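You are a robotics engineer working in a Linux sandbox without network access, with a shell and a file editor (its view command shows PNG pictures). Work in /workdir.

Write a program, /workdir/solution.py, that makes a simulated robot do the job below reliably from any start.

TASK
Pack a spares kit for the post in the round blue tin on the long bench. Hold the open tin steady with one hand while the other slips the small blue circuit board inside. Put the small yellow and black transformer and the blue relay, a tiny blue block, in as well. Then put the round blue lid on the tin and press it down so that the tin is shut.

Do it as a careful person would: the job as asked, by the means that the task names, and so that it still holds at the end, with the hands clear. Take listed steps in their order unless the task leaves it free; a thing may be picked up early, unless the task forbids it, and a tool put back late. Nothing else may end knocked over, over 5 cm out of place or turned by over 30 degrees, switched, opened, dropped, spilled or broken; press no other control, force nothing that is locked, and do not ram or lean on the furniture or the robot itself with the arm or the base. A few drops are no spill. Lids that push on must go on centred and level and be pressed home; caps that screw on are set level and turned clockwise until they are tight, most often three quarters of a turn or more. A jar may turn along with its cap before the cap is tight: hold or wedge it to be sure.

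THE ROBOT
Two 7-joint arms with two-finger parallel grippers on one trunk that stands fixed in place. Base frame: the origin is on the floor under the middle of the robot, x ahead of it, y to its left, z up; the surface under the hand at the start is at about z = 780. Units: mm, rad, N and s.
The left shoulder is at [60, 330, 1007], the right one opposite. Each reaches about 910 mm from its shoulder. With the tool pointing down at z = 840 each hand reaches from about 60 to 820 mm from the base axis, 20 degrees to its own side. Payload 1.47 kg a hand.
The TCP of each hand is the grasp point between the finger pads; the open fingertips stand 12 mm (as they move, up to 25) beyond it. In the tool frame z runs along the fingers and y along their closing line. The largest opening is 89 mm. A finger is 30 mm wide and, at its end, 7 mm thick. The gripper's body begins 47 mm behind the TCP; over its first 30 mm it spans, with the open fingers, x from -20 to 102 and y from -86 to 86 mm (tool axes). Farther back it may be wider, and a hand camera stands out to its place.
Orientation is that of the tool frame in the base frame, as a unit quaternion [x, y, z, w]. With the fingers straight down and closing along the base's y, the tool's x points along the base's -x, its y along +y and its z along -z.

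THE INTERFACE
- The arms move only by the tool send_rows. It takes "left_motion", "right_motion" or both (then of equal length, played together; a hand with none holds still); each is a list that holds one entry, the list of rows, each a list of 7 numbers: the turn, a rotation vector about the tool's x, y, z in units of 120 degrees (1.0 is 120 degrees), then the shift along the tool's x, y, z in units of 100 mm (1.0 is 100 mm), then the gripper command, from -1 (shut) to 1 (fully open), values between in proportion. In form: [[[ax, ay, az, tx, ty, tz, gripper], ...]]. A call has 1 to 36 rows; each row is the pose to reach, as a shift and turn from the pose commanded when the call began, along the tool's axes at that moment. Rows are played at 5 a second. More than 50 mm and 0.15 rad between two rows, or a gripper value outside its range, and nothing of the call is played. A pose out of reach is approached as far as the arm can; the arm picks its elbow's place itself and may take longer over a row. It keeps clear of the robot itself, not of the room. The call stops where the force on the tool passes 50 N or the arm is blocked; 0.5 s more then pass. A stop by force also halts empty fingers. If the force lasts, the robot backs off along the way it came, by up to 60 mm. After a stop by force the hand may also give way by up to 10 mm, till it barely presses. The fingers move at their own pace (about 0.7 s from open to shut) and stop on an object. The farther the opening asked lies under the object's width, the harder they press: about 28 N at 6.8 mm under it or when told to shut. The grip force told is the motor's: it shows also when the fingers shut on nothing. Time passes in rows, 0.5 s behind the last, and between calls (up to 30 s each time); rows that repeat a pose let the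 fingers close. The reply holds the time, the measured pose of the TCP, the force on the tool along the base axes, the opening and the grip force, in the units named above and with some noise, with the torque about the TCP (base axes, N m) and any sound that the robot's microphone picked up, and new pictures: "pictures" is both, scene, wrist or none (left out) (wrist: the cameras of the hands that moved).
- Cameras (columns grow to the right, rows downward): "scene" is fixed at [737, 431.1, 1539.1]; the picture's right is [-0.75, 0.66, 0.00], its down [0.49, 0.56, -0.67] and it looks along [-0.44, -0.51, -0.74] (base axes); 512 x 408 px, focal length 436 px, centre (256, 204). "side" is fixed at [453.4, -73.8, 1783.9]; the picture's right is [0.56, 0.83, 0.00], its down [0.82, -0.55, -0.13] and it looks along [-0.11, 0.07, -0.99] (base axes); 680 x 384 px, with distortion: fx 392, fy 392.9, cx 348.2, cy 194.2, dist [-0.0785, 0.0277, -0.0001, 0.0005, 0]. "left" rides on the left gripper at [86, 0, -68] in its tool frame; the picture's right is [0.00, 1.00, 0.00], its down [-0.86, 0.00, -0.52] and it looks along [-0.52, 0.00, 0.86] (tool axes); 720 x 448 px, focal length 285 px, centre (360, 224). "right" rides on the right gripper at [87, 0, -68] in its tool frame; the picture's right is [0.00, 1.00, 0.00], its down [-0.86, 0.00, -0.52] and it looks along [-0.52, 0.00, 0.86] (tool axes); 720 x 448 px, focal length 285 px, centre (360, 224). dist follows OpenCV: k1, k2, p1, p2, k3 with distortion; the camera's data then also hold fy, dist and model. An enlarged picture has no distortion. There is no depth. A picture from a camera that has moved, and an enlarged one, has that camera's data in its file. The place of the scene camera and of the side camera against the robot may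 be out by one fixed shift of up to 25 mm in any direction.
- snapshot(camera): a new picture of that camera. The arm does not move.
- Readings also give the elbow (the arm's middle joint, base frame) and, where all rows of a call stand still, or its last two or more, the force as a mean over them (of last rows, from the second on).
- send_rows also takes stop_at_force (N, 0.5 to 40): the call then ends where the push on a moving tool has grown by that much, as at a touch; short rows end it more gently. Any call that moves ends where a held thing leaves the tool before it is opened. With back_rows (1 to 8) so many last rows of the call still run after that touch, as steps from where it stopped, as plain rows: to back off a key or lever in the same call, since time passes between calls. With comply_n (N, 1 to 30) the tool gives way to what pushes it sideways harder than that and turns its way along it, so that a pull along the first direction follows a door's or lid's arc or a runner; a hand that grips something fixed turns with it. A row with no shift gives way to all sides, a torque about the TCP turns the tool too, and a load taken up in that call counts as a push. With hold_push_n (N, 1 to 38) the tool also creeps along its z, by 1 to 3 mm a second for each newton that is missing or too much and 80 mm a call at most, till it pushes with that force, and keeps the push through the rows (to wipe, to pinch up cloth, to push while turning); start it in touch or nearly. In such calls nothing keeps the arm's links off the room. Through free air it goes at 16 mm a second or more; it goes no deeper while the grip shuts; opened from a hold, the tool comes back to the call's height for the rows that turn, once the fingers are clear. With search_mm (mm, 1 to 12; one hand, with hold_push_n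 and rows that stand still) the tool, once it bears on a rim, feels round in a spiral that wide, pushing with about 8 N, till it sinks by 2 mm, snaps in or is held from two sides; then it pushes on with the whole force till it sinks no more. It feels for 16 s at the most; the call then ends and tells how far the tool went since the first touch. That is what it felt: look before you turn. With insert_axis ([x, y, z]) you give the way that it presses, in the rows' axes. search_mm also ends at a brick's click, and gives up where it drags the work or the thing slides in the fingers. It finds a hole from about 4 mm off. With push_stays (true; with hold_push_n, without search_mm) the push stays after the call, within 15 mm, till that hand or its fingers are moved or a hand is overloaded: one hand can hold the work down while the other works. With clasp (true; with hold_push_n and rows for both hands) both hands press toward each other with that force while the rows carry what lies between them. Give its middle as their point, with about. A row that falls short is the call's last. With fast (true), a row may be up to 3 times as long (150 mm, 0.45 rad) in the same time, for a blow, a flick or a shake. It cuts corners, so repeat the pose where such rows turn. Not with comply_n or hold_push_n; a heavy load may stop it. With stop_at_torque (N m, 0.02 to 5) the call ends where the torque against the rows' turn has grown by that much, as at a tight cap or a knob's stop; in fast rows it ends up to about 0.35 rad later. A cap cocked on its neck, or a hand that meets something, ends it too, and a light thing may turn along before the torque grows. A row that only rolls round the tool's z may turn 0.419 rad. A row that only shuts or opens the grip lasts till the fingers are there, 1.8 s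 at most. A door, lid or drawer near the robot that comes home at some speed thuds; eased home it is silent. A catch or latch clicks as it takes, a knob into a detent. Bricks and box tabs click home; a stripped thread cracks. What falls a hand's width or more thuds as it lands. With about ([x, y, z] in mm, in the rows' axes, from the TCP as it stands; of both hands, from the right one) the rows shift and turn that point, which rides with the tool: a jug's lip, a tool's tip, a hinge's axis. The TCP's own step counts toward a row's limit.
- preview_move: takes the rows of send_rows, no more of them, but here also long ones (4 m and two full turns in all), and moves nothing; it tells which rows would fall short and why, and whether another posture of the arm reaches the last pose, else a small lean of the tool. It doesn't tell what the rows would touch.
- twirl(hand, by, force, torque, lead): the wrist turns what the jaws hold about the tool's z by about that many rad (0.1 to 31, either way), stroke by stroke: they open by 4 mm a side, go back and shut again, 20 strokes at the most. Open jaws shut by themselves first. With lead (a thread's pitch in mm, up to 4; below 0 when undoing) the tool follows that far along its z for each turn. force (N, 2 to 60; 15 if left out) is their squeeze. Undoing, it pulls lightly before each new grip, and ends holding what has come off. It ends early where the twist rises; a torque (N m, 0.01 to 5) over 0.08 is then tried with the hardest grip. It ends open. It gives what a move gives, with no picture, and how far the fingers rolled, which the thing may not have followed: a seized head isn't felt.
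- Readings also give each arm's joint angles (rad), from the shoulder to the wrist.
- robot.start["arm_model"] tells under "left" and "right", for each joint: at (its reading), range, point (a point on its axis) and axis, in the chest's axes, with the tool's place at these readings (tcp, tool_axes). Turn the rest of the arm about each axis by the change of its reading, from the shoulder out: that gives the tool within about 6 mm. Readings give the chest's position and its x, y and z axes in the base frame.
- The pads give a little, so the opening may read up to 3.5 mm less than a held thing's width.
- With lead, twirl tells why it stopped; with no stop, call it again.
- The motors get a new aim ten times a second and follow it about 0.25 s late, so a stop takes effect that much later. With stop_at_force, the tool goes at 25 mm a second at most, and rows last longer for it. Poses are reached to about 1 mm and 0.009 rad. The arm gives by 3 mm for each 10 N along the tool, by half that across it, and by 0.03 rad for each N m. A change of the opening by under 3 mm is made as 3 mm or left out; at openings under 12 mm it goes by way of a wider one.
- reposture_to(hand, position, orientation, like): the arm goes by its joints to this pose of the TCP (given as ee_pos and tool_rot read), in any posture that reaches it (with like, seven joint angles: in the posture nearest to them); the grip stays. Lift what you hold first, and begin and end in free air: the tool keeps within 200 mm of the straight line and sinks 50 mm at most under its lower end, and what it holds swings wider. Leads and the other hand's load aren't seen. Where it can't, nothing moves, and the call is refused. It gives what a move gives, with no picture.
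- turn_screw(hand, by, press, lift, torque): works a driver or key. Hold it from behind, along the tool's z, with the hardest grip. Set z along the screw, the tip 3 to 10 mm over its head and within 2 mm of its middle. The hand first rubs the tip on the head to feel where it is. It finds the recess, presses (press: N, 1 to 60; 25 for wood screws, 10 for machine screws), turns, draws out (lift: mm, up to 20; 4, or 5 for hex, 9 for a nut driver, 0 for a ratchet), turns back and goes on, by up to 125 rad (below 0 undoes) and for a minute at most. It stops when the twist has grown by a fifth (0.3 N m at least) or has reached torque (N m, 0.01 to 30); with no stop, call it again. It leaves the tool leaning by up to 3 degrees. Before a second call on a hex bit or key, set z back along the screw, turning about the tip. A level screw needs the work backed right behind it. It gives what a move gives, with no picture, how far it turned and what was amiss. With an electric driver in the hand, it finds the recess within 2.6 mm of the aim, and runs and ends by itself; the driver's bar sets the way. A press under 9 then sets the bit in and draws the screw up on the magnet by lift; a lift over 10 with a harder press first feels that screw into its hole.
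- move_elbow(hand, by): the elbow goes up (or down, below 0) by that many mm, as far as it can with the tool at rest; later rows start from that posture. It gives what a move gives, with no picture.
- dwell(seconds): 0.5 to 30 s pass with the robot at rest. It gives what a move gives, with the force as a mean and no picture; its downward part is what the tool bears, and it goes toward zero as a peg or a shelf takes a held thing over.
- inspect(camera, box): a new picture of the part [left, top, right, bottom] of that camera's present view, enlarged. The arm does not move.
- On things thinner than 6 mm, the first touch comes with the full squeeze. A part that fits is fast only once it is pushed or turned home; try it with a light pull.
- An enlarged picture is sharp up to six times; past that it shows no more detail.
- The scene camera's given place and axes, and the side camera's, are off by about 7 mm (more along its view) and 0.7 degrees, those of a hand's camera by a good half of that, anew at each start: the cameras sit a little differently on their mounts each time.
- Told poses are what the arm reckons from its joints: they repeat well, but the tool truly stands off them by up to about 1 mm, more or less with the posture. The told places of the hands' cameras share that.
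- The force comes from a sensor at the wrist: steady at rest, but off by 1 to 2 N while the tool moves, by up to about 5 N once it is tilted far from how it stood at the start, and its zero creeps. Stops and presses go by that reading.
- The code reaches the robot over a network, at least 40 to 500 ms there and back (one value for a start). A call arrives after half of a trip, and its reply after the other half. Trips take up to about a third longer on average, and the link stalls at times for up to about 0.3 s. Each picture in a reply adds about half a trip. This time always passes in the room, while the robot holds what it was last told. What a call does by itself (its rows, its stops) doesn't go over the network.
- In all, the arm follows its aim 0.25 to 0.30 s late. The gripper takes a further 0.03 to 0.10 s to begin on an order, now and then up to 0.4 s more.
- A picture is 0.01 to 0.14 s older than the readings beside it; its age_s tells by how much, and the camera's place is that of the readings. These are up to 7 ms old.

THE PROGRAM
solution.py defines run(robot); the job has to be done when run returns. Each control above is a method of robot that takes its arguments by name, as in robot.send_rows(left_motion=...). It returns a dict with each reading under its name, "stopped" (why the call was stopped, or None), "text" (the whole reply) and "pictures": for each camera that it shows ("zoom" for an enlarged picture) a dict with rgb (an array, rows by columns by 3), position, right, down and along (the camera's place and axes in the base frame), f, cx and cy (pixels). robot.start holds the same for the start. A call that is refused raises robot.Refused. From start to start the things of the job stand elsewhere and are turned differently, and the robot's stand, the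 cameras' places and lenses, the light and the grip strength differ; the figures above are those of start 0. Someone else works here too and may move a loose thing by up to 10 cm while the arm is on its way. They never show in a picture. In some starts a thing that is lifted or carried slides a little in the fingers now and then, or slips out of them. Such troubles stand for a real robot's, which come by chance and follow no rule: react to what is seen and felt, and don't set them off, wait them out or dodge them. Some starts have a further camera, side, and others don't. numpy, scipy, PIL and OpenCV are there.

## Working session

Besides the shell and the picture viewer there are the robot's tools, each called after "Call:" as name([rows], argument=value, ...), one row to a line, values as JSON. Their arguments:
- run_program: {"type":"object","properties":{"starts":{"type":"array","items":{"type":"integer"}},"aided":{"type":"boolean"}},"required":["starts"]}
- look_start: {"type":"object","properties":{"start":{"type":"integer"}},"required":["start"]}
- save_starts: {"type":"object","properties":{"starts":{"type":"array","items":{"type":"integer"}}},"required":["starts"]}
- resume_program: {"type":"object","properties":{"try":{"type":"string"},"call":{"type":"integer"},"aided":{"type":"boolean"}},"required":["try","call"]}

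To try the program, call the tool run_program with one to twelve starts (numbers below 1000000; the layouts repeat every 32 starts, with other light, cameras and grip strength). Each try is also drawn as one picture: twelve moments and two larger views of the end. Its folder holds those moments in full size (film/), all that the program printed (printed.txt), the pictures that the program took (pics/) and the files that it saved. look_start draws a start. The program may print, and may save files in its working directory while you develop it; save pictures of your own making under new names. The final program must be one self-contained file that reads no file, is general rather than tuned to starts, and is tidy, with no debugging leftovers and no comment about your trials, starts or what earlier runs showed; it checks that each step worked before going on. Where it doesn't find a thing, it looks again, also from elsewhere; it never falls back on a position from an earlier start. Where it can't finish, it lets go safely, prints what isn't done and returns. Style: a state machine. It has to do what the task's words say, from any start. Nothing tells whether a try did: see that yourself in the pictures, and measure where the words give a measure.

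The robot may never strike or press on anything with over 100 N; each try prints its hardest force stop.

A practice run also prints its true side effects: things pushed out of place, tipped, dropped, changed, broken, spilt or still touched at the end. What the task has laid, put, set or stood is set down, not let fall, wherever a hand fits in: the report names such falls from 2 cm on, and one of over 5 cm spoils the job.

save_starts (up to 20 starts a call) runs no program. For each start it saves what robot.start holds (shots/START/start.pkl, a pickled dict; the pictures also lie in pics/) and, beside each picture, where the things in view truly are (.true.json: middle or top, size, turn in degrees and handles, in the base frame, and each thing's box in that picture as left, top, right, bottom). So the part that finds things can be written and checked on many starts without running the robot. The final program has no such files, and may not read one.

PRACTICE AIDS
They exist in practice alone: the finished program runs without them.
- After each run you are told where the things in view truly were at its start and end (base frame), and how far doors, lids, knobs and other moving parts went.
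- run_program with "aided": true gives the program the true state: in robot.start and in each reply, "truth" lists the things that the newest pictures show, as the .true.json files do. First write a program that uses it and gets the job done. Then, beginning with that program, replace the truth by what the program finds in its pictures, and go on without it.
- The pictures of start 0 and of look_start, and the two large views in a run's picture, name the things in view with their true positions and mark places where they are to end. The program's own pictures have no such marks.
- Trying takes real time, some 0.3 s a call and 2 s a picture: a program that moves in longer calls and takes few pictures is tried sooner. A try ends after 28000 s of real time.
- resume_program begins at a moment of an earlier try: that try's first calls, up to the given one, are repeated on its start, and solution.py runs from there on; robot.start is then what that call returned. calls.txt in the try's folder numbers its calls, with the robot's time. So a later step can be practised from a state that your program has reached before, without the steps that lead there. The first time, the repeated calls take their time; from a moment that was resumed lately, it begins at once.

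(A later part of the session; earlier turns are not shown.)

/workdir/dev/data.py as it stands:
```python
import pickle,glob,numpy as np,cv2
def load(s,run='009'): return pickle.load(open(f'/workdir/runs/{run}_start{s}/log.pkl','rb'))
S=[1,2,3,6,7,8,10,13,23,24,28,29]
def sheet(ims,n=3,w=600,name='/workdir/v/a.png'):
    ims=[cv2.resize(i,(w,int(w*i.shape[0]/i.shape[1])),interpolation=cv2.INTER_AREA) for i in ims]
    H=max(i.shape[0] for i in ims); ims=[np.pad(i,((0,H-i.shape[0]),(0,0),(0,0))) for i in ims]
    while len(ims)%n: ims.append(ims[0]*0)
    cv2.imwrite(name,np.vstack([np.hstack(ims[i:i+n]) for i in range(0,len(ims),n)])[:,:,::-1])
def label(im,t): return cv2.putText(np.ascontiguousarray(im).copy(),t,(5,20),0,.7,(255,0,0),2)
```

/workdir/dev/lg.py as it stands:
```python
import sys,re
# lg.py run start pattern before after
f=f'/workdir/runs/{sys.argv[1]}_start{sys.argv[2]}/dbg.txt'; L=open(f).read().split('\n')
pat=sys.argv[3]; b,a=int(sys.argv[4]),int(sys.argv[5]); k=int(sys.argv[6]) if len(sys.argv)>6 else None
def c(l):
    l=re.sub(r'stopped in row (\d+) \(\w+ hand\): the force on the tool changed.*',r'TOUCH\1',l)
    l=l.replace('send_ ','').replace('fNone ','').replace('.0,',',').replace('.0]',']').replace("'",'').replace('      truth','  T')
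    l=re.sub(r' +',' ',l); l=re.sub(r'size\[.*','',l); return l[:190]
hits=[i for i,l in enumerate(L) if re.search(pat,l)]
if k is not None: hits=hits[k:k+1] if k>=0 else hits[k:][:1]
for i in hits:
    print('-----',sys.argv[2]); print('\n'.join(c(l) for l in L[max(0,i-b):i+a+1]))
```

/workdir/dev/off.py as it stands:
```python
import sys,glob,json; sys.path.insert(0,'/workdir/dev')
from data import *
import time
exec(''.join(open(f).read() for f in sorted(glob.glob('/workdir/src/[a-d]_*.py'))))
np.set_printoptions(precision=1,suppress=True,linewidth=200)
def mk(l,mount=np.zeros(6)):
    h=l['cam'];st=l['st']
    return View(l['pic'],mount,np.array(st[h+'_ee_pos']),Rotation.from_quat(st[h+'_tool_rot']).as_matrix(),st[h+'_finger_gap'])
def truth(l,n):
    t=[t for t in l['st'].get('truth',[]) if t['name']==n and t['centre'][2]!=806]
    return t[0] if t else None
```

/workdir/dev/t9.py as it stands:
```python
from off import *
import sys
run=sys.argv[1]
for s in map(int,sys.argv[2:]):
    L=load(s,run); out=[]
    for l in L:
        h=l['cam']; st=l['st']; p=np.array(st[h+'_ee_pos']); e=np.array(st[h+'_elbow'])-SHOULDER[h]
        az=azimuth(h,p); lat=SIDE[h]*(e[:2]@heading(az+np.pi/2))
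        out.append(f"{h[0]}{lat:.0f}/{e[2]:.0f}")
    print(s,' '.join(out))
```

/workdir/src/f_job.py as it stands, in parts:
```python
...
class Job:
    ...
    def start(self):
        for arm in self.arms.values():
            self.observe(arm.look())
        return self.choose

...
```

```bash
cd /workdir && ls runs/019* && cat runs/019*/printed.txt | head -80; cat tab.py; python tab.py 2>/dev/null | head -50
```

```text
calls.txt
film
film.png
pics
printed.txt
solution.py
rep t10 [ 270.  330. 1080.] lat-0 [ 0.   -0.93 -0.    0.  ]
rep t12 [550. 130. 920.] lat8 [ 0.26  0.24  0.14 -0.04]
rep t14 [ 401. -100.  931.] lat9 [ 0.78  0.29  0.14 -0.04]
rep t20 [640. 100. 920.] lat-6 [ 0.43  0.57 -0.07  0.04]
rep t24 [400. 200. 940.] lat2 [ 0.39 -0.33 -0.02 -0.01]
rep t25 [ 270.  330. 1080.] lat0 [-0.   -0.93  0.    0.  ]
rep t28 [550. 130. 920.] lat-7 [ 0.49  0.24 -0.11  0.02]
rep t30 [ 270.  330. 1080.] lat-0 [ 0.   -0.93  0.    0.  ]
pol t33 [549. 130. 918.] lat3 [ 0.36  0.25  0.03 -0.  ]
pol t36 [ 400. -100.  930.] lat23 [ 0.61  0.3   0.33 -0.11]
pol t44 [640. 100. 919.] lat-38 [ 0.66  0.6  -0.39  0.24]
pol t50 [400. 201. 940.] lat31 [ 0.69 -0.34 -0.31 -0.12]
pol t52 [ 270.  330. 1080.] lat67 [ 0.29 -0.94 -0.16 -0.13]
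pol t56 [550. 132. 920.] lat1 [ 0.37  0.24  0.02 -0.01]
rep t59 [ 270.  330. 1080.] lat1 [ 0.   -0.92 -0.    0.  ]
lin t63 [550. 131. 921.] lat4 [ 0.33  0.24  0.06 -0.02]
lin t66 [399. -99. 928.] lat24 [ 0.59  0.31  0.35 -0.12]
lin t74 [639.  99. 920.] lat-33 [ 0.63  0.59 -0.35  0.2 ]
lin t79 [399. 200. 939.] lat21 [ 0.59 -0.34 -0.21 -0.09]
lin t81 [ 270.  329. 1080.] lat56 [ 0.25 -0.94 -0.13 -0.1 ]
lin t85 [550. 132. 919.] lat7 [ 0.28  0.24  0.12 -0.03]
elbow t86 [550. 132. 919.] lat7 [ 0.28  0.24  0.12 -0.03]
import pickle,json,glob,os,sys
for s in sorted(int(x) for x in os.listdir('shots')):
    d=pickle.load(open(f'shots/{s}/start.pkl','rb'))
    th={}
    for f in glob.glob(f'shots/{s}/pics/*.true.json'):
        for t in json.load(open(f))['things']: th[t['name']]=t
    print(s,'L',d['left_ee_pos'],'R',d['right_ee_pos'],d['left_tool_rot'],d['chest position'],[c for c in d if isinstance(d[c],dict) and 'rgb' in d[c]])
    print('    ',' | '.join(f"{n} {[int(x) for x in t['centre']]} {[int(x) for x in t['size']]} {t['yaw']:.0f}" for n,t in sorted(th.items())))
0 L [382.3, 85.1, 1132.0] R [348.1, -179.1, 1106.5] [0.0, 1.0, 0.0, 0.0] [-0.1, 0.1, 1007.0] []
     biscuit tin [357, -101, 822] [196, 196, 85] 85 | lid [400, 150, 797] [202, 202, 34] 180 | relay [531, -249, 790] [33, 16, 20] -113 | timing board [650, 22, 786] [100, 60, 12] 148 | transformer [542, 3, 795] [42, 34, 30] -137 | yellow pot [400, -340, 830] [76, 74, 100] 180
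1 L [358.7, 156.7, 1151.0] R [360.9, -151.5, 1157.9] [0.001, 1.0, 0.002, 0.0] [-0.1, 0.0, 1006.9] []
     biscuit tin [335, -46, 822] [196, 196, 85] 106 | lid [400, 250, 797] [202, 202, 34] 180 | relay [539, -128, 790] [33, 16, 20] 33 | timing board [617, 31, 786] [100, 60, 12] 169 | transformer [640, 122, 795] [42, 34, 30] 173 | yellow pot [400, -240, 830] [76, 74, 100] 180
2 L [378.4, 100.3, 1089.5] R [391.3, -246.2, 1094.4] [0.0, 1.0, 0.0, -0.001] [-0.3, -0.0, 1006.9] []
     biscuit tin [413, -146, 822] [196, 196, 85] 5 | lid [400, 150, 797] [202, 202, 34] 180 | relay [588, -28, 790] [33, 16, 20] -41 | timing board [623, -138, 786] [100, 60, 12] 19 | transformer [644, 76, 795] [42, 34, 30] -68 | yellow pot [400, -340, 830] [76, 74, 100] 180
3 L [378.3, 101.7, 1135.3] R [403.6, -226.3, 1078.9] [0.001, 1.0, 0.0, 0.0] [0.1, 0.1, 1007.1] []
     biscuit tin [302, -85, 822] [196, 196, 85] 114 | lid [350, 200, 797] [202, 202, 34] 180 | relay [596, -188, 790] [33, 16, 20] 107 | timing board [539, -86, 786] [100, 60, 12] -28 | transformer [517, 124, 795] [42, 34, 30] 93 | yellow pot [350, -290, 830] [76, 74, 100] 180
4 L [368.6, 131.6, 1126.4] R [356.1, -163.2, 1139.6] [0.001, 1.0, 0.0, 0.0] [-0.2, -0.1, 1007.2] []
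     biscuit tin [333, -97, 822] [196, 196, 85] 3 | lid [400, 150, 797] [202, 202, 34] 180 | relay [596, -163, 790] [33, 16, 20] 149 | timing board [522, -58, 786] [100, 60, 12] -56 | transformer [617, -37, 795] [42, 34, 30] 106 | yellow pot [400, -340, 830] [76, 74, 100] 180
5 L [363.8, 144.9, 1148.2] R [341.2, -192.3, 1136.4] [0.001, 1.0, 0.0, 0.0] [0.1, -0.0, 1007.0] []
     biscuit tin [350, -111, 822] [196, 196, 85] 112 | lid [400, 200, 797] [202, 202, 34] 180 | relay [530, -196, 790] [33, 16, 20] -79 | timing board [635, 102, 786] [100, 60, 12] 168 | transformer [542, 64, 795] [42, 34, 30] 70 | yellow pot [400, -290, 830] [76, 74, 100] 180
6 L [380.1, 93.2, 1173.2] R [306.6, -244.2, 1183.0] [0.0, 1.0, 0.0, 0.0] [0.1, -0.0, 1007.0] []
     biscuit tin [339, -166, 822] [196, 196, 85] 9 | lid [400, 150, 797] [202, 202, 34] -180 | relay [481, -182, 790] [33, 16, 20] 120 | timing board [560, -98, 786] [100, 60, 12] 148 | transformer [636, 28, 795] [42, 34, 30] 73 | yellow pot [400, -340, 830] [76, 74, 100] -180
7 L [345.0, 186.1, 1160.8] R [361.5, -149.7, 1139.6] [0.0, 1.0, 0.001, 0.001] [-0.0, 0.2, 1006.9] []
     biscuit tin [403, -30, 822] [196, 196, 85] -141 | lid [450, 250, 797] [202, 202, 34] 180 | relay [648, 17, 790] [33, 16, 20] -30 | timing board [625, -47, 786] [100, 60, 12] -174 | transformer [686, 96, 795] [42, 34, 30] -2 | yellow pot [450, -240, 830] [76, 74, 100] 180
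8 L [407.9, 219.4, 1095.6] R [367.8, -135.8, 1126.7] [0.0, 1.0, 0.0, 0.0] [-0.1, 0.0, 1007.1] []
     biscuit tin [481, -78, 822] [196, 196, 85] 4 | lid [450, 250, 797] [202, 202, 34] 180 | relay [682, -137, 790] [33, 16, 20] -47 | timing board [668, 33, 786] [100, 60, 12] 120 | transformer [559, 92, 795] [42, 34, 30] -141 | yellow pot [450, -240, 830] [76, 74, 100] 180
9 L [353.4, 169.0, 1183.1] R [369.3, -130.0, 1095.5] [0.0, 1.0, 0.0, 0.0] [0.1, 0.1, 1006.9] []
     biscuit tin [353, -37, 822] [196, 196, 85] 10 | lid [400, 250, 797] [202, 202, 34] 180 | relay [578, -202, 790] [33, 16, 20] 139 | timing board [622, 91, 786] [100, 60, 12] 46 | transformer [642, -115, 795] [42, 34, 30] 53 | yellow pot [400, -240, 830] [76, 74, 100] 180
10 L [368.1, 131.6, 1174.7] R [363.0, -147.1, 1160.3] [0.0, 1.0, -0.001, 0.0] [-0.1, -0.1, 1007.0] []
     biscuit tin [420, -113, 822] [196, 196, 85] -85 | lid [400, 200, 797] [202, 202, 34] 180 | relay [554, -236, 790] [33, 16, 20] 63 | timing board [548, 128, 786] [100, 60, 12] -87 | transformer [638, 114, 795] [42, 34, 30] 134 | yellow pot [400, -290, 830] [76, 74, 100] 180
11 L [370.6, 128.0, 1170.7] R [322.0, -222.3, 1152.2] [0.0, 1.0, 0.001, 0.002] [-0.2, 0.0, 1006.9] []
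     biscuit tin [377, -146, 822] [196, 196, 85] -112 | lid [400, 150, 797] [202, 202, 34] 180 | relay [574, -165, 790] [33, 16, 20] 124 | timing board [604, -41, 786] [100, 60, 12] -142 | transformer [643, 93, 795] [42, 34, 30] 90 | yellow pot [400, -340, 830] [76, 74, 100] 180
12 L [352.8, 170.4, 1157.4] R [349.6, -176.0, 1185.4] [0.0, 1.0, 0.0, 0.0] [0.1, 0.1, 1006.9] []
     biscuit tin [344, -67, 822] [196, 196, 85] -18 | lid [400, 250, 797] [202, 202, 34] 180 | relay [514, -59, 790] [33, 16, 20] -13 | timing board [627, -70, 786] [100, 60, 12] -43 | transformer [589, 79, 795] [42, 34, 30] -54 | yellow pot [400, -240, 830] [76, 74, 100] 180
13 L [418.0, 198.8, 1079.8] R [343.9, -612.0, 1113.4] [0.0, 1.0, 0.0, 0.0] [-0.1, -0.2, 1007.0] []
     biscuit tin [355, -46, 822] [196, 196, 85] 149 | lid [400, 250, 797] [202, 202, 34] 180 | main board [560, -750, 808] [150, 100, 17] -94 | power board [540, -530, 813] [170, 120, 27] -87 | relay [556, -125, 790] [33, 16, 20] 94 | television chassis [520, -710, 815] [700, 400, 70] -90 | television speaker [420, -910, 814] [110, 42, 28] -100 | timing board [430, -710, 806] [100, 60, 12] -85 | transformer [545, 119, 795] [42, 34, 30] 26
14 L [362.9, 145.7, 1169.7] R [362.4, -148.4, 1083.7] [0.001, 1.0, 0.0, 0.0] [0.2, -0.1, 1006.9] []
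     biscuit tin [359, -42, 822] [196, 196, 85] 171 | lid [350, 200, 797] [202, 202, 34] 180 | relay [460, -219, 790] [33, 16, 20] 6 | timing board [554, -100, 786] [100, 60, 12] 102 | transformer [520, 73, 795] [42, 34, 30] 109 | yellow pot [350, -290, 830] [76, 74, 100] 180
15 L [371.2, 123.0, 1137.5] R [349.5, -175.7, 1110.8] [0.001, 1.0, 0.0, 0.0] [-0.2, -0.1, 1007.0] []
     biscuit tin [376, -112, 822] [196, 196, 85] 107 | lid [400, 150, 797] [202, 202, 34] 180 | relay [569, -266, 790] [33, 16, 20] -120 | timing board [626, -60, 786] [100, 60, 12] 167 | transformer [548, 41, 795] [42, 34, 30] -21 | yellow pot [400, -340, 830] [76, 74, 100] 180
16 L [379.8, 96.1, 1110.8] R [353.7, -168.2, 1123.7] [0.0, 1.0, 0.0, 0.0] [0.0, 0.1, 1007.0] []
     biscuit tin [305, -48, 822] [196, 196, 85] 172 | lid [350, 200, 797] [202, 202, 34] 180 | relay [454, -76, 790] [33, 16, 20] 78 | timing board [553, -192, 786] [100, 60, 12] -79 | transformer [554, 36, 795] [42, 34, 30] 104 | yellow pot [350, -290, 830] [76, 74, 100] 180
17 L [374.6, 114.0, 1081.6] R [320.1, -224.6, 1146.1] [0.0, 1.0, 0.0, 0.0] [-0.0, -0.1, 1006.9] []
     biscuit tin [354, -137, 822] [196, 196, 85] 81 | lid [400, 150, 797] [202, 202, 34] 180 | relay [622, -286, 790] [33, 16, 20] -139 | timing board [628, -125, 786] [100, 60, 12] 137 | transformer [631, 20, 795] [42, 34, 30] -19 | yellow pot [400, -340, 830] [76, 74, 100] 180
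18 L [345.9, 184.2, 1130.1] R [428.7, -174.7, 1077.6] [0.0, 1.0, 0.0, 0.0] [-0.0, 0.0, 1007.0] []
     biscuit tin [380, -30, 822] [196, 196, 85] -180 | lid [400, 250, 797] [202, 202, 34] -180 | relay [519, -114, 790] [33, 16, 20] 104 | timing board [624, 101, 786] [100, 60, 12] 69 | transformer [533, 84, 795] [42, 34, 30] 15 | yellow pot [400, -240, 830] [76, 74, 100] -180
19 L [358.0, 159.0, 1135.3] R [370.8, -125.7, 1154.4] [0.001, 1.0, 0.0, 0.0] [0.0, 0.1, 1007.0] []
     biscuit tin [475, -64, 822] [196, 196, 85] -19 | lid [450, 250, 797] [202, 202, 34] 180 | relay [649, -92, 790] [33, 16, 20] -40 | timing board [678, 11, 786] [100, 60, 12] 55 | transformer [598, 190, 795] [42, 34, 30] 86 | yellow pot [450, -240, 830] [76, 74, 100] 180
20 L [359.7, 152.0, 1168.8] R [366.4, -138.1, 1144.7] [0.003, 1.0, 0.0, -0.001] [-0.1, -0.1, 1007.0] []
     biscuit tin [361, -48, 822] [196, 196, 85] -66 | lid [400, 250, 797] [202, 202, 34] 180 | relay [644, -155, 790] [33, 16, 20] 59 | timing board [602, -42, 786] [100, 60, 12] 122 | transformer [649, 163, 795] [42, 34, 30] 75 | yellow pot [400, -240, 830] [76, 74, 100] 180
21 L [413.2, 208.5, 1077.4] R [377.0, -105.6, 1110.4] [0.0, 1.0, 0.0, -0.001] [0.1, -0.1, 1007.1] []
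     biscuit tin [386, -5, 822] [196, 196, 85] -153 | lid [400, 250, 797] [202, 202, 34] 180 | relay [615, -172, 790] [33, 16, 20] 77 | timing board [604, -45, 786] [100, 60, 12] 137 | transformer [543, 165, 795] [42, 34, 30] -105 | yellow pot [400, -240, 830] [76, 74, 100] 180
22 L [344.0, 188.0, 1163.6] R [364.9, -142.0, 1181.5] [0.0, 1.0, 0.001, 0.001] [0.0, 0.1, 1007.0] []
     biscuit tin [302, -96, 822] [196, 196, 85] 69 | lid [350, 200, 797] [202, 202, 34] 180 | relay [480, -71, 790] [33, 16, 20] 123 | timing board [592, 32, 786] [100, 60, 12] -66 | transformer [589, 142, 795] [42, 34, 30] -41 | yellow pot [350, -290, 830] [76, 74, 100] 180
23 L [356.4, 162.9, 1120.2] R [360.2, -595.1, 1075.9] [0.0, 1.0, 0.0, -0.001] [0.1, 0.1, 1007.1] []
     biscuit tin [418, -46, 822] [196, 196, 85] -101 | lid [450, 250, 797] [202, 202, 34] 180 | main board [610, -750, 808] [150, 100, 17] -94 | power board [590, -530, 813] [170, 120, 27] -87 | relay [562, 91, 790] [33, 16, 20] 60 | television chassis [570, -710, 815] [700, 400, 70] -90 | television speaker [470, -910, 814] [110, 42, 28] -100 | timing board [480, -710, 806] [100, 60, 12] -85 | transformer [619, 20, 795] [42, 34, 30] 77 | yellow pot [450, -240, 830] [76, 74, 100] 180
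24 L [384.5, 75.2, 1115.6] R [388.6, -328.1, 1083.7] [0.002, 1.0, -0.001, 0.0] [-0.1, -0.1, 1007.0] []
     biscuit tin [453, -170, 822] [196, 196, 85] 179 | lid [450, 150, 797] [202, 202, 34] 180 | relay [659, -305, 790] [33, 16, 20] -168 | timing board [665, -134, 786] [100, 60, 12] -59 | transformer [481, 9, 795] [42, 34, 30] 138 | yellow pot [450, -340, 830] [76, 74, 100] 180
```

```bash
cd /workdir/dev && python t9.py 017 8 9 10 11 12 13 14 15 16 17 18 19; cd ..; python - <<'E'
import pickle
d=pickle.load(open('shots/0/start.pkl','rb'))
for j in d['arm_model']['left']['joints'] if 'joints' in d['arm_model']['left'] else [d['arm_model']['left']]: print(j)
E
```

```text
8 l48/288 r51/289 l-9/253 l-32/247 l-57/241 l-50/241 l-31/249 l-25/280 r-3/290 r-2/291 r-4/289 r-4/286 r-2/288 r-6/281 l198/215 r-3/289 r-9/284 l-59/146 l-75/116 l-55/147 l-49/145 l-60/115 l177/236 r-1/290 r-2/290 r-6/283 l-44/141 l-61/114 r-7/283 l222/166 r-0/290 r-0/290 r-1/297 l-86/199 l-100/165 r-1/297 l225/129 r-2/291 r-12/183 r-14/162 r-2/291 r-2/291 r-38/188 r-43/166 r-2/291 r-1/291 l131/200 l216/202 l222/168 l129/202 l211/208 l220/170 l127/204 l211/209
9 l32/289 r44/290 l0/294 l-0/295 l-1/294 l2/291 l5/281 l-3/274 l182/231 l125/242 l92/259 l93/254 l140/225 l161/206 l122/243 r-0/292 r-0/291 r-1/292 r-1/287 r0/290 r-9/280 r-2/290 r-1/292 l124/174 l143/137 r-1/292 l175/191 r-42/213 r-51/187 r-5/290 r-5/291 r-49/265 r-69/237 r-4/291 r-4/291 l172/195 l261/142 l172/196 l158/209
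10 l44/292 r45/289 l-18/261 l-38/258 l-67/248 l-60/245 l-38/254 l-33/279 r12/297 r1/298 r-7/298 r-3/297 r2/298 r-3/280 r1/298 r4/298 l162/209 l177/170 r3/298 l171/162 l150/124 l165/87 l223/134 r2/298 l144/133 l143/128 l221/118 r1/298 l150/117 l160/109 l213/95 r1/298 l220/112 r0/298 l150/111 l178/59
11 l10/295 r116/256 l9/261 l-7/260 l-21/255 l-16/253 l-4/256 l-11/281 r36/291 r6/292 r-27/291 r-12/295 r4/293 r-2/280 r1/293 r4/290 l-20/185 l-22/157 l149/257 r5/294 r5/294 r6/291 l-17/184 l-20/157 r6/291 l10/254 l1/208 l3/186 l27/296 r3/294 l28/296 r2/295 l11/217 l-12/205 l14/184 l24/296 r2/294 l24/296 r2/295
12 l35/286 r85/279 l1/291 l1/292 l1/290 l2/287 l3/289 l-10/280 r29/294 r8/296 r-13/295 r-5/297 r3/296 r-6/281 r6/296 r5/293 l-12/129 l-20/117 l114/275 r6/296 r5/296 r8/292 l-14/142 l-18/119 r8/292 l-5/288 l-37/239 l-43/215 l-3/289 l-2/290 r-6/274 r-15/251 r3/295 r2/296 l-3/289 l74/282 l-3/289 l-1/291
13 l33/293 r6/297 l1/292 l-0/293 l0/293 l2/289 l1/292 l-8/281 r12/297 r-2/297 r-13/297 r-5/297 r-4/297 r-4/281 l0/292 l0/295 r-38/248 r-45/217 l1/295 r21/297 l34/269 l54/243 l7/292 l8/291 r118/237 r137/204 r80/287 r81/286 l10/291 l-49/287 l-6/297 l4/292 l-12/292 l6/291 l16/297 l2/291 l21/292 l2/291 l0/293
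14 l53/289 r57/284 l0/293 l-1/292 l-0/293 l-2/289 l0/292 l-11/280 r5/298 r-6/298 r-16/297 r-6/297 r-5/298 r-2/281 l-1/292 l24/296 r-11/286 r-13/287 r-18/275 l27/180 l34/157 r-18/275 l5/289 l4/270 l1/248 l5/288 l5/288 r11/297 r-7/288 r5/286 r-1/286 l5/289 l15/283 l8/287 l5/290
15 l46/291 r97/270 l-13/273 l-20/275 l-41/268 l-35/265 l-27/268 l-26/280 r33/293 r9/294 r-17/295 r-2/297 r4/296 r-5/281 r6/296 r7/293 l-38/138 l-56/113 r7/293 l-42/267 l-78/236 l-93/208 l-43/268 l-41/269 r-38/275 r-64/249 r36/293 r33/294 l-45/267 l88/284 l-51/264 l-39/270
16 l16/296 r90/275 l-1/297 l-3/296 l-7/297 l-2/294 l-5/296 l-6/281 r22/293 r-5/293 r-33/292 r-17/296 r-9/294 r-3/280 l-4/296 l1/298 r-41/276 r-68/244 l1/298 r41/292 l26/248 l34/223 l-9/296 l-9/295 r-6/291 r-39/271 r44/292 r40/292 l-10/295 l-19/281 l-7/295 l21/296 l-3/295 l22/282 l-2/295 l-5/296
17 l8/294 r119/253 l11/268 l1/272 l-11/267 l-8/265 l0/268 l-10/281 r37/287 r-3/287 r-44/287 r-19/293 r-7/291 r1/280 l6/269 l7/279 r-1/234 r-1/204 l7/279 r28/289 l35/187 l44/161 l44/265 l46/264 r-76/242 r-92/212 r69/283 r62/284 l46/265 l-32/295 l50/262 l44/266
18 l80/274 r77/287 l-2/292 l-1/292 l-2/292 l-3/288 l-1/291 l-11/281 r11/297 r4/297 r4/297 r1/295 r4/297 r-10/281 r2/297 r9/297 l-30/225 l21/199 r9/297 l2/290 l1/267 l0/247 l79/287 r5/297 l-6/280 l-3/262 l29/296 r6/297 l11/280 l28/263 l3/297 r6/296 l30/278 l73/249 l-24/296 r7/297 l87/265 l164/204 l204/204 r7/297 l-48/276 l-105/243
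19 l61/284 r33/293 l-23/257 l-45/253 l-76/244 l-66/245 l-47/253 l-39/278 r-2/289 r-2/289 r-2/290 r-2/285 r0/289 r-4/281 r-1/289 r-1/291 l-29/110 l-56/91 r-1/291 l-43/254 l-48/254 l-62/228 l-44/253 l-43/252 r-7/211 r-9/186 r2/289 r3/288 l-46/252 l64/291 l-48/250 l-41/255
{'at': [0.7744, -0.22724, -0.10542, 1.80537, -0.02391, 1.56259, -2.46999], 'range': [[-3.05433, 3.05433], [-2.02458, 2.05949], [-3.05433, 3.05433], [-0.05236, 3.15905], [-3.05433, 3.05433], [-1.65806, 3.10669], [-3.05433, 3.05433]], 'point': [[60.0, 330.0, 0.0], [60.0, 330.0, 0.0], [12.8, 376.2, 285.5], [53.0, 344.5, 297.2], [322.7, 132.4, 371.8], [322.7, 132.4, 371.8], [382.2, 85.1, 274.8]], 'axis': [[0.0, 0.0, -1.0], [0.6993, 0.7148, 0.0], [0.1611, -0.1576, -0.9743], [0.6222, 0.7825, -0.0237], [-0.7826, 0.6225, 0.0085], [0.6225, 0.7826, 0.0002], [0.0001, -0.0004, 1.0]], 'slides': [False, False, False, False, False, False, False], 'tcp': [382.2, 85.2, 125.0], 'tool_axes': [[-1.0, 0.0004, 0.0001], [0.0004, 1.0, 0.0004], [-0.0001, 0.0004, -1.0]]}
```

```bash
cd /workdir && python dev/lg.py 017 8 'SETBACK' 6 1 | head -90; cat runs/017_start8/printed.txt
```

```text
----- 8
== shift_part board
 plan_shift [660.5 41.9 803.5]
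 63 116.5 l n7 p[690.8 -9.2 928.2] a[-59.8 11.9 -0. ] F[-0.2 -0.4 -0.6] g59.9 
 64 117.8 l n2 p[659.7 42. 927.9] a[-59.8 11.9 0.1] F[ 0.1 -0.5 -0.1] g59.9 
 65 122.5 l n20 f4.0 p[660.4 41.8 831.2] a[-59.8 11.9 -0. ] F[-0.1 -0.2 -0.1] g59.9 
 66 124.6 l n4 f4.0 p[661.6 42.7 814.1] a[-59.8 12.2 -0.4] F[-0.1 -0.4 1.1] g0.0 stopped in row 4 (left hand): the held thing left the tool; the commanded pose is now the measured one
!! SETBACK it slipped out of the fingers
== recover board
----- 8
 97 188.0 dwell l n0 p[683.7 48.4 925.9] a[-60.1 0.1 0.3] F[-0.1 -0.2 -0.3] g59.9 
 98 188.0 snaps r n0 p[ 506. -173.5 867.1] a[17.1 -0.1 0.1] F[-0.7 -0.5 -0.1] g6.4 
 T [(timing , [684, 47, 910], 120, 0), (biscuit, [476, -83, 822], 7, 0), (transfo, [559, 92, 795], -141, 0), (relay, [682, -137, 790], -47, 0), (lid, [450, 250, 797], 180, 0)]
 find_held_tin [475.6 -83. ]
 plan_setting [468.3 -55.9 804.8] [1.8 0. 0. ]
 99 192.7 l n20 p[582.4 35. 926. ] a[10.1 -0.1 -0.3] F[ 0. -0.4 0. ] g0.0 stopped in row 10 (left hand): the held thing left the tool; the commanded pose is now the measured one
!! SETBACK it slipped out of the fingers
== recover board
----- 8
 T [(timing , [594, 19, 910], -140, 0), (biscuit, [472, -82, 822], 9, 0), (transfo, [559, 92, 795], -141, 0), (relay, [682, -137, 790], -47, 0), (lid, [450, 250, 797], 180, 0)]
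 find_held_tin [473.2 -81.7]
 plan_setting [493. -61.8 804.8] [0.787 0. 0. ]
130 257.7 l n3 p[537.3 1.4 925.8] a[45.2 -0.4 0.3] F[-0.3 0. -0.3] g59.9 
131 259.0 l n3 p[493.3 -62.1 926.5] a[45.2 -0.3 0.2] F[-0.3 0.1 0.1] g48.4 
132 259.6 l n20 f4.0 p[492.8 -62.1 924.7] a[45.2 -0.1 -0.1] F[-0.4 -0.1 0. ] g0.0 stopped in row 1 (left hand): the held thing left the tool; the commanded pose is now the measured one
!! SETBACK it slipped out of the fingers
== recover board
----- 8
 find_lid [449.3 250.8] r101.0 s0.73
186 371.5 l n1 p[449.1 249.9 920.2] a[-44.8 -0. -0.3] F[-0.2 0.2 0.3] g50.1 
187 376.0 l n19 f4.0 p[449.5 249.7 826.8] a[-44.8 -0. -0.3] F[ 0. -0.1 0. ] g50.1 
188 377.7 l n3 p[449.7 250.7 826.8] a[-44.8 -0. -0.3] F[ 0.2 -0.1 0.2] g20.4 
== fit_lid lid
189 379.3 l n7 p[448.9 250.8 912.2] a[-44.8 0.3 -0. ] F[-0.1 0.1 -0.1] g0.0 stopped in row 5 (left hand): the held thing left the tool; the commanded pose is now the measured one
!! SETBACK it slipped out of the fingers
== recover lid
----- 8
 find_lid [448.4 249.8] r101.0 s0.74
199 399.6 l n1 p[448.8 249.3 919.7] a[-44.9 0. -0.1] F[-0.2 0.1 0.2] g49.6 
200 404.1 l n19 f4.0 p[448.9 249.3 826.9] a[-44.9 -0.1 -0.1] F[-0.1 0.3 0. ] g49.6 
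201 405.8 l n3 p[449. 249.3 827. ] a[-44.9 0. -0.1] F[-0.3 0. 0.1] g20.4 
== fit_lid lid
202 408.1 l n7 p[448.1 249.4 951.9] a[-44.9 -0.1 -0.1] F[-0.1 0.1 0.2] g0.0 thud stopped in row 7 (left hand): the held thing left the tool; the commanded pose is now the measured one
!! SETBACK it slipped out of the fingers
== recover lid
----- 8
 find_lid [442.1 248.2] r101.0 s0.74
211 427.0 l n1 p[442.5 247.9 919.9] a[-45. -0. 0.1] F[-0.2 -0.1 0.1] g50.1 
212 431.5 l n19 f4.0 p[442.1 247.1 826.7] a[-45.1 0.1 0. ] F[ 0. 0.2 -0.1] g50.1 
213 433.2 l n3 p[442.1 247.1 826.7] a[-45.1 0.1 0. ] F[-0.2 0. 0.2] g20.4 
== fit_lid lid
214 434.5 l n7 p[442.1 247.3 899.9] a[-44.7 -0. 0.1] F[-0.1 0. 0.5] g0.0 stopped in row 5 (left hand): the held thing left the tool; the commanded pose is now the measured one
!! SETBACK it slipped out of the fingers
== finish lid
shift_part (board): it slipped out of the fingers
place_part (board): it slipped out of the fingers
place_part (board): it slipped out of the fingers
fit_lid (lid): it slipped out of the fingers
fit_lid (lid): it slipped out of the fingers
fit_lid (lid): it slipped out of the fingers
Not done: the tin is not shut.
```

```bash
cd /workdir && python dev/lg.py 017 13 'did not go over' 13 1 0; python dev/lg.py 017 16 'did not go over' 13 1 0; for s in 9 12 14 15 17 19; do python dev/lg.py 017 $s '== press_lid' 3 0 | cut -c1-120; done
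```

```text
----- 13
121 251.6 l n19 f4.0 p[401.5 252.9 827. ] a[-51.3 0.1 0.2] F[-0.1 0.4 0.1] g50.2 
122 253.3 l n3 p[401.4 253. 827.1] a[-51.3 0.1 0.2] F[-0.8 0.5 1.4] g21.3 
== fit_lid lid
123 256.3 l n7 p[401.3 252.1 951.6] a[-51.3 0.1 0.2] F[ 0. 0.1 -1.4] g21.3 
124 259.0 l n10 p[357.9 -42.2 952. ] a[-51.4 0.1 0.2] F[-0.3 0.2 -1.3] g21.3 
125 259.0 snaps l n0 p[357.9 -42.2 952. ] a[-51.4 0.1 0.2] F[-0.3 0.2 -1.3] g21.3 
 T [(timing , [357, -73, 790], -86, 0), (biscuit, [357, -43, 822], 150, 0), (transfo, [349, 10, 799], -81, 0), (relay, [410, -29, 794], 14, 0), (lid, [359, -43, 922], 179, 0)]
 trace_lid [357.5 -40.7 906.7] [ 0.005 -0.001 1. ] 0.5444444444444444
126 261.0 l n5 f4.0 p[348. -51.2 934.3] a[-51.1 0.3 6.2] F[ 0. 0.3 -1.1] g21.3 
127 263.3 l n8 f4.0 p[347.9 -50.6 914.2] a[-51.1 0.3 6.2] F[ 0.1 0.3 -1.3] g21.3 
128 265.2 l n6 f10.0 p[357.5 -43.1 915. ] a[-51.1 0.3 6.2] F[-1.2 0.1 -1.5] g21.3 
129 267.6 l n8 f10.0 p[360.7 -40. 903.7] a[-51.3 0.4 0.7] F[0. 0. 1.4] g21.3 
130 269.4 l n12 f4.0 p[360. -40.5 900.1] a[-51.3 0.4 0.6] F[ 0.3 -0.9 -1.5] g21.3 snap TOUCH6
!! SETBACK it did not go over the rim
== recover lid
----- 16
111 236.0 l n19 f4.0 p[348.6 200.6 826.9] a[-56.5 -0.1 -0.1] F[ 0.1 0.2 -0.5] g49.6 
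112 237.9 l n3 p[348.5 200.6 827.1] a[-56.5 -0.1 -0.1] F[ 0. 0.3 -0.6] g21.1 
== fit_lid lid
113 240.1 l n7 p[347.7 200.9 952.1] a[-56.5 -0.1 -0.1] F[ 0.2 0.5 -1.6] g21.1 
114 242.7 l n9 p[309.4 -45. 950.7] a[-56.3 -0.1 0.5] F[ 0.4 0.8 -1.6] g21.1 
115 242.7 snaps l n0 p[309.4 -45. 950.7] a[-56.3 -0.1 0.5] F[ 0.4 0.8 -1.6] g21.1 
 T [(timing , [312, -76, 790], 98, 0), (biscuit, [311, -45, 822], 176, 0), (transfo, [298, 4, 799], 103, 0), (relay, [352, -20, 794], 119, 0), (lid, [310, -46, 921], -180, 0)]
 trace_lid [308.1 -44.5 906.3] [-0.006 0.001 1. ] 0.6277777777777778
116 245.1 l n5 f4.0 p[301. -52.4 933. ] a[-56.1 -0.2 6.4] F[ 0.2 0.6 -1.3] g21.1 
117 247.5 l n8 f4.0 p[301. -51.9 913. ] a[-56.1 -0.2 6.3] F[-0.1 0.2 -1.5] g21.1 
118 249.5 l n6 f10.0 p[310.2 -45.4 913.6] a[-56.1 -0.2 6.3] F[-0.8 -0.2 -1.2] g21.1 
119 252.0 l n8 f10.0 p[314.4 -43.4 901.5] a[-56.3 -0.5 0.1] F[ 0.1 1.7 -1.5] g21.1 
120 254.0 l n12 f4.0 p[314.8 -43.5 899.1] a[-56.5 -0.3 -0. ] F[-0.1 1.2 0.4] g21.1 TOUCH6
!! SETBACK it did not go over the rim
== recover lid
----- 9
129 240.1 l n8 f10.0 p[448.1 -37.4 902.2] a[-43.9 0.5 0.7] F[ 0.5 0.7 -1.4] g20.9 
130 242.1 l n12 f4.0 p[448.6 -37.5 899. ] a[-44.1 0.6 0.4] F[0.4 1.2 0.3] g20.9 TOUCH7
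131 243.5 l n3 p[448.6 -37.4 899. ] a[-44.1 0.6 0.4] F[ 0.2 0.6 -0.2] g44.9 snap 
== press_lid lid
----- 12
142 275.9 l n8 f10.0 p[341.5 -67.3 903.6] a[-55. 0.6 1.6] F[ 0.6 0.7 -0.8] g21.2 
143 277.8 l n12 f4.0 p[341.9 -67.7 901. ] a[-55.2 0.6 1.5] F[0.3 0.5 0.8] g21.2 TOUCH7
144 279.4 l n3 p[340.8 -67.4 901. ] a[-55.2 0.6 1.5] F[0.1 0.4 0.7] g44.9 snap 
== press_lid lid
----- 14
133 264.2 l n8 f10.0 p[307.5 -97.3 902.3] a[-60.2 0.4 0.5] F[ 0.5 -0.1 -1.3] g21.3 
134 266.1 l n12 f4.0 p[308. -97.8 899.8] a[-60.3 0.4 0.2] F[ 0.2 -0.1 0.4] g21.3 TOUCH7
135 267.8 l n3 p[308. -97.8 899.9] a[-60.3 0.4 0.2] F[-0.1 -0.1 -0.3] g45.1 
== press_lid lid
----- 15
114 229.5 l n8 f10.0 p[ 377.4 -111.4 901.9] a[-54.8 0.5 0.4] F[-0.9 0.1 -0.8] g21.1 
115 231.6 l n12 f4.0 p[ 377.4 -111.1 899.1] a[-54.7 0.9 0.1] F[-0.3 0. 1.4] g21.1 TOUCH7
116 233.1 l n3 p[ 377.1 -111.1 899. ] a[-54.7 0.9 0.1] F[-1. 0. 1.1] g44.9 snap 
== press_lid lid
----- 17
117 237.0 l n8 f10.0 p[ 358.8 -131.6 902.6] a[-57.7 0.1 0.2] F[ 0.2 0.2 -1.4] g21.1 
118 239.1 l n12 f4.0 p[ 358.7 -131.9 898.9] a[-57.7 0.2 0.1] F[0.1 0. 0.5] g21.1 TOUCH7
119 240.5 l n3 p[ 358.7 -131.9 898.9] a[-57.7 0.2 0.1] F[-0.1 -0.3 0. ] g44.9 snap 
== press_lid lid
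----- 19
113 225.3 l n8 f10.0 p[478.6 -61.9 903.3] a[-43.4 1. 0. ] F[ 0.2 0. -1. ] g20.8 
114 227.7 l n12 f4.0 p[478.6 -62.1 898.8] a[-43.4 1. 0. ] F[0.4 0. 0.5] g20.8 TOUCH9
115 229.2 l n3 p[478.6 -62.1 898.8] a[-43.4 1. 0. ] F[0.1 0.1 0.2] g45.0 snap 
== press_lid lid
```

```bash
cd /workdir && python dev/lg.py 017 18 'SETBACK' 9 0 | cut -c1-170 | head -70; cat dev/off.py
```

```text
----- 18
 plan_grasp left [538.7 84.6 816.4] [15. 0. 0.] op54.0 w34.0 sc15.6 room56.5 awkFalse
 67 145.8 l n1 p[538.2 84.9 919.7] a[14.9 -0. -0.2] F[-0.1 0.3 0.1] g54.1 
 68 150.7 l n20 f4.0 p[538.5 84.9 820.8] a[14.9 -0. -0.2] F[-0.1 0.2 0.1] g54.1 
 69 151.9 l n1 f4.0 p[538.5 85. 816. ] a[14.9 -0.1 -0.2] F[0.1 0.1 0.2] g54.1 
 70 151.9 snaps l n0 p[538.5 85. 816. ] a[14.9 -0.1 -0.2] F[0.1 0.1 0.2] g54.1 
 T [(timing , [394, -4, 790], -108, 0), (biscuit, [384, -31, 822], 178, 0), (transfo, [526, 147, 795], 6, 0), (relay, [519, -114, 790], 104, 0), (lid, [400, 250, 797], -1
 find_part relay [ 519. -119.8] yaw100 m0.71 s0.83 
 71 154.4 l n3 p[538.5 85.1 816.3] a[15.1 -0.1 -0.1] F[-0.3 0.1 0.2] g22.8 
 72 156.3 l n3 p[538.5 85.1 816.3] a[15.1 -0.1 -0.1] F[-0.2 0.1 0. ] g54.1 
!! SETBACK the fingers did not close on it
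----- 18
 find_part relay [ 519.7 -118.4] yaw100 m0.88 s1.00 
 plan_grasp left [527.1 138.8 821.5] [276.5 0. 0. ] op50.000000000000014 w30.00000000000001 sc15.5 room32.6 awkFalse
 85 193.6 l n13 p[527.1 138.8 920.5] a[-83.4 -0.2 0.2] F[-0.3 0.2 -0.1] g50.0 
 86 198.5 l n20 f4.0 p[526.8 138.5 821.2] a[-83.4 -0.2 0.1] F[-0.2 0.2 -0.1] g50.0 
 87 198.5 snaps l n0 p[526.8 138.5 821.2] a[-83.4 -0.2 0.1] F[-0.2 0.2 -0.1] g50.0 
 T [(timing , [394, -4, 790], -108, 0), (biscuit, [384, -31, 822], 178, 0), (transfo, [526, 147, 795], 6, 0), (relay, [519, -114, 790], 104, 0), (lid, [400, 250, 797], -1
 find_part transformer [526.7 149.4] yaw7 m0.82 s1.00 
 88 201.0 l n3 p[526.9 138.1 821.7] a[-83.5 -0. 0. ] F[ 0.1 -0.3 0.5] g42.0 
 89 202.7 l n3 p[526.6 138.3 821.4] a[-83.5 -0. 0. ] F[-0.2 0.3 0. ] g50.3 
!! SETBACK the fingers did not close on it
----- 18
 find_part relay [ 520.1 -119.2] yaw102 m0.89 s1.00 
 plan_grasp left [525.2 152.3 821.5] [276.5 0. 0. ] op50.000000000000014 w30.00000000000001 sc15.5 room21.6 awkFalse
102 240.9 l n13 p[524.9 151.7 919.2] a[-83.7 -0.1 -0.1] F[-0.1 0.2 0.2] g50.0 
103 245.7 l n20 f4.0 p[525.1 151.6 821.9] a[-83.7 -0.1 -0.1] F[-0.1 0.3 0.4] g50.0 
104 245.7 snaps l n0 p[525.1 151.6 821.9] a[-83.7 -0.1 -0.1] F[-0.1 0.3 0.4] g50.0 
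 T [(timing , [394, -4, 790], -108, 0), (biscuit, [384, -31, 822], 178, 0), (transfo, [526, 146, 795], 6, 0), (relay, [519, -114, 790], 104, 0), (lid, [400, 250, 797], -1
 find_part transformer [525.2 147.7] yaw7 m0.84 s1.00 
105 248.1 l n3 p[525. 151.7 821.9] a[-83.7 -0.1 -0.1] F[-0.4 0.3 0.7] g42.0 
106 249.8 l n3 p[525. 151.7 821.9] a[-83.7 -0.1 -0.1] F[-0.1 0.3 0.3] g50.3 
!! SETBACK the fingers did not close on it
----- 18
 plan_grasp left [527. 138.3 813.1] [278. 0. 0.] op50.000000000000014 w30.00000000000001 sc15.0 room33.4 awkFalse
119 287.5 l n12 p[526.7 138.6 919.9] a[-81.8 0.1 0.2] F[-0.3 0.2 -0.1] g50.0 
120 292.4 l n20 f4.0 p[526.6 137.6 822.3] a[-81.9 0.1 0.1] F[-0.4 0.2 0.1] g50.0 
121 293.7 l n2 f4.0 p[526.7 138.2 812.5] a[-81.8 0.1 0.1] F[-0.2 0.2 0.1] g50.0 
122 293.7 snaps l n0 p[526.7 138.2 812.5] a[-81.8 0.1 0.1] F[-0.2 0.2 0.1] g50.0 
 T [(timing , [394, -4, 790], -108, 0), (biscuit, [384, -31, 822], 178, 0), (transfo, [525, 146, 795], 6, 0), (relay, [519, -114, 790], 104, 0), (lid, [400, 250, 797], -1
 find_part transformer [525.8 148.9] yaw6 m0.78 s1.00 
123 296.2 l n3 p[526.9 138.1 812.8] a[-82. -0.2 0. ] F[-0.3 0.2 0. ] g42.0 
124 298.0 l n3 p[526.9 138.1 812.8] a[-82. -0.2 0. ] F[-0.4 0.1 0. ] g50.3 
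!! SETBACK the fingers did not close on it
----- 18
 plan_grasp left [525.2 151.7 813.1] [279.5 0. 0. ] op50.000000000000014 w30.00000000000001 sc15.0 room22.9 awkFalse
137 334.6 l n12 p[525.1 151.2 919.7] a[-80.5 0.1 -0.1] F[0. 0.1 0.1] g50.0 
138 339.5 l n20 f4.0 p[524.6 151.8 822.9] a[-80.3 -0. -0.2] F[-0.2 0.2 0. ] g50.0 
139 340.8 l n2 f4.0 p[525.3 151.4 813.2] a[-80.3 0.1 -0.1] F[-0.2 0.3 0.1] g50.0 
140 340.8 snaps l n0 p[525.3 151.4 813.2] a[-80.3 0.1 -0.1] F[-0.2 0.3 0.1] g50.0 
 T [(timing , [394, -4, 790], -108, 0), (biscuit, [384, -31, 822], 178, 0), (transfo, [525, 146, 795], 8, 0), (relay, [519, -114, 790], 104, 0), (lid, [400, 250, 797], -1
 find_part transformer [525.6 148. ] yaw7 m0.81 s1.00 
141 343.3 l n3 p[525.4 151.7 813.4] a[-80.3 0.2 -0. ] F[-0.4 0.3 0.2] g42.0 
142 344.9 l n3 p[525.4 151.7 813.4] a[-80.3 0.2 -0. ] F[-0.3 0.4 0.1] g50.0 
!! SETBACK the fingers did not close on it
----- 18
 find_part relay [ 519.7 -120.1] yaw102 m0.89 s1.00 
 plan_grasp left [525. 151.7 821.5] [99. 0. 0.] op50.000000000000014 w30.00000000000001 sc15.0 room22.3 awkFalse
155 385.1 l n12 p[524.3 151.5 919. ] a[98.8 -0.2 -0.1] F[-0.2 0.2 -0.2] g50.0 
156 390.0 l n20 f4.0 p[523.8 151.4 820.7] a[98.8 -0.1 -0.1] F[-0.6 0.2 -0.6] g50.0 
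157 390.0 snaps l n0 p[523.8 151.4 820.7] a[98.8 -0.1 -0.1] F[-0.6 0.2 -0.6] g50.0 
 T [(timing , [394, -4, 790], -108, 0), (biscuit, [384, -31, 822], 178, 0), (transfo, [526, 146, 795], 10, 0), (relay, [519, -114, 790], 104, 0), (lid, [400, 250, 797], -
 find_part transformer [525.2 140.3] yaw10 m0.84 s1.00 
158 392.4 l n3 p[524.4 150.7 821.4] a[98.8 0.1 0.1] F[0. 0.1 0.4] g42.0 
159 394.1 l n3 p[524.4 150.8 821.5] a[98.8 0.1 0.1] F[-0.4 0.4 -0.1] g50.3 
!! SETBACK the fingers did not close on it
import sys,glob,json; sys.path.insert(0,'/workdir/dev')
from data import *
import time
exec(''.join(open(f).read() for f in sorted(glob.glob('/workdir/src/[a-d]_*.py'))))
np.set_printoptions(precision=1,suppress=True,linewidth=200)
def mk(l,mount=np.zeros(6)):
    h=l['cam'];st=l['st']
    return View(l['pic'],mount,np.array(st[h+'_ee_pos']),Rotation.from_quat(st[h+'_tool_rot']).as_matrix(),st[h+'_finger_gap'])
def truth(l,n):
    t=[t for t in l['st'].get('truth',[]) if t['name']==n and t['centre'][2]!=806]
    return t[0] if t else None
```

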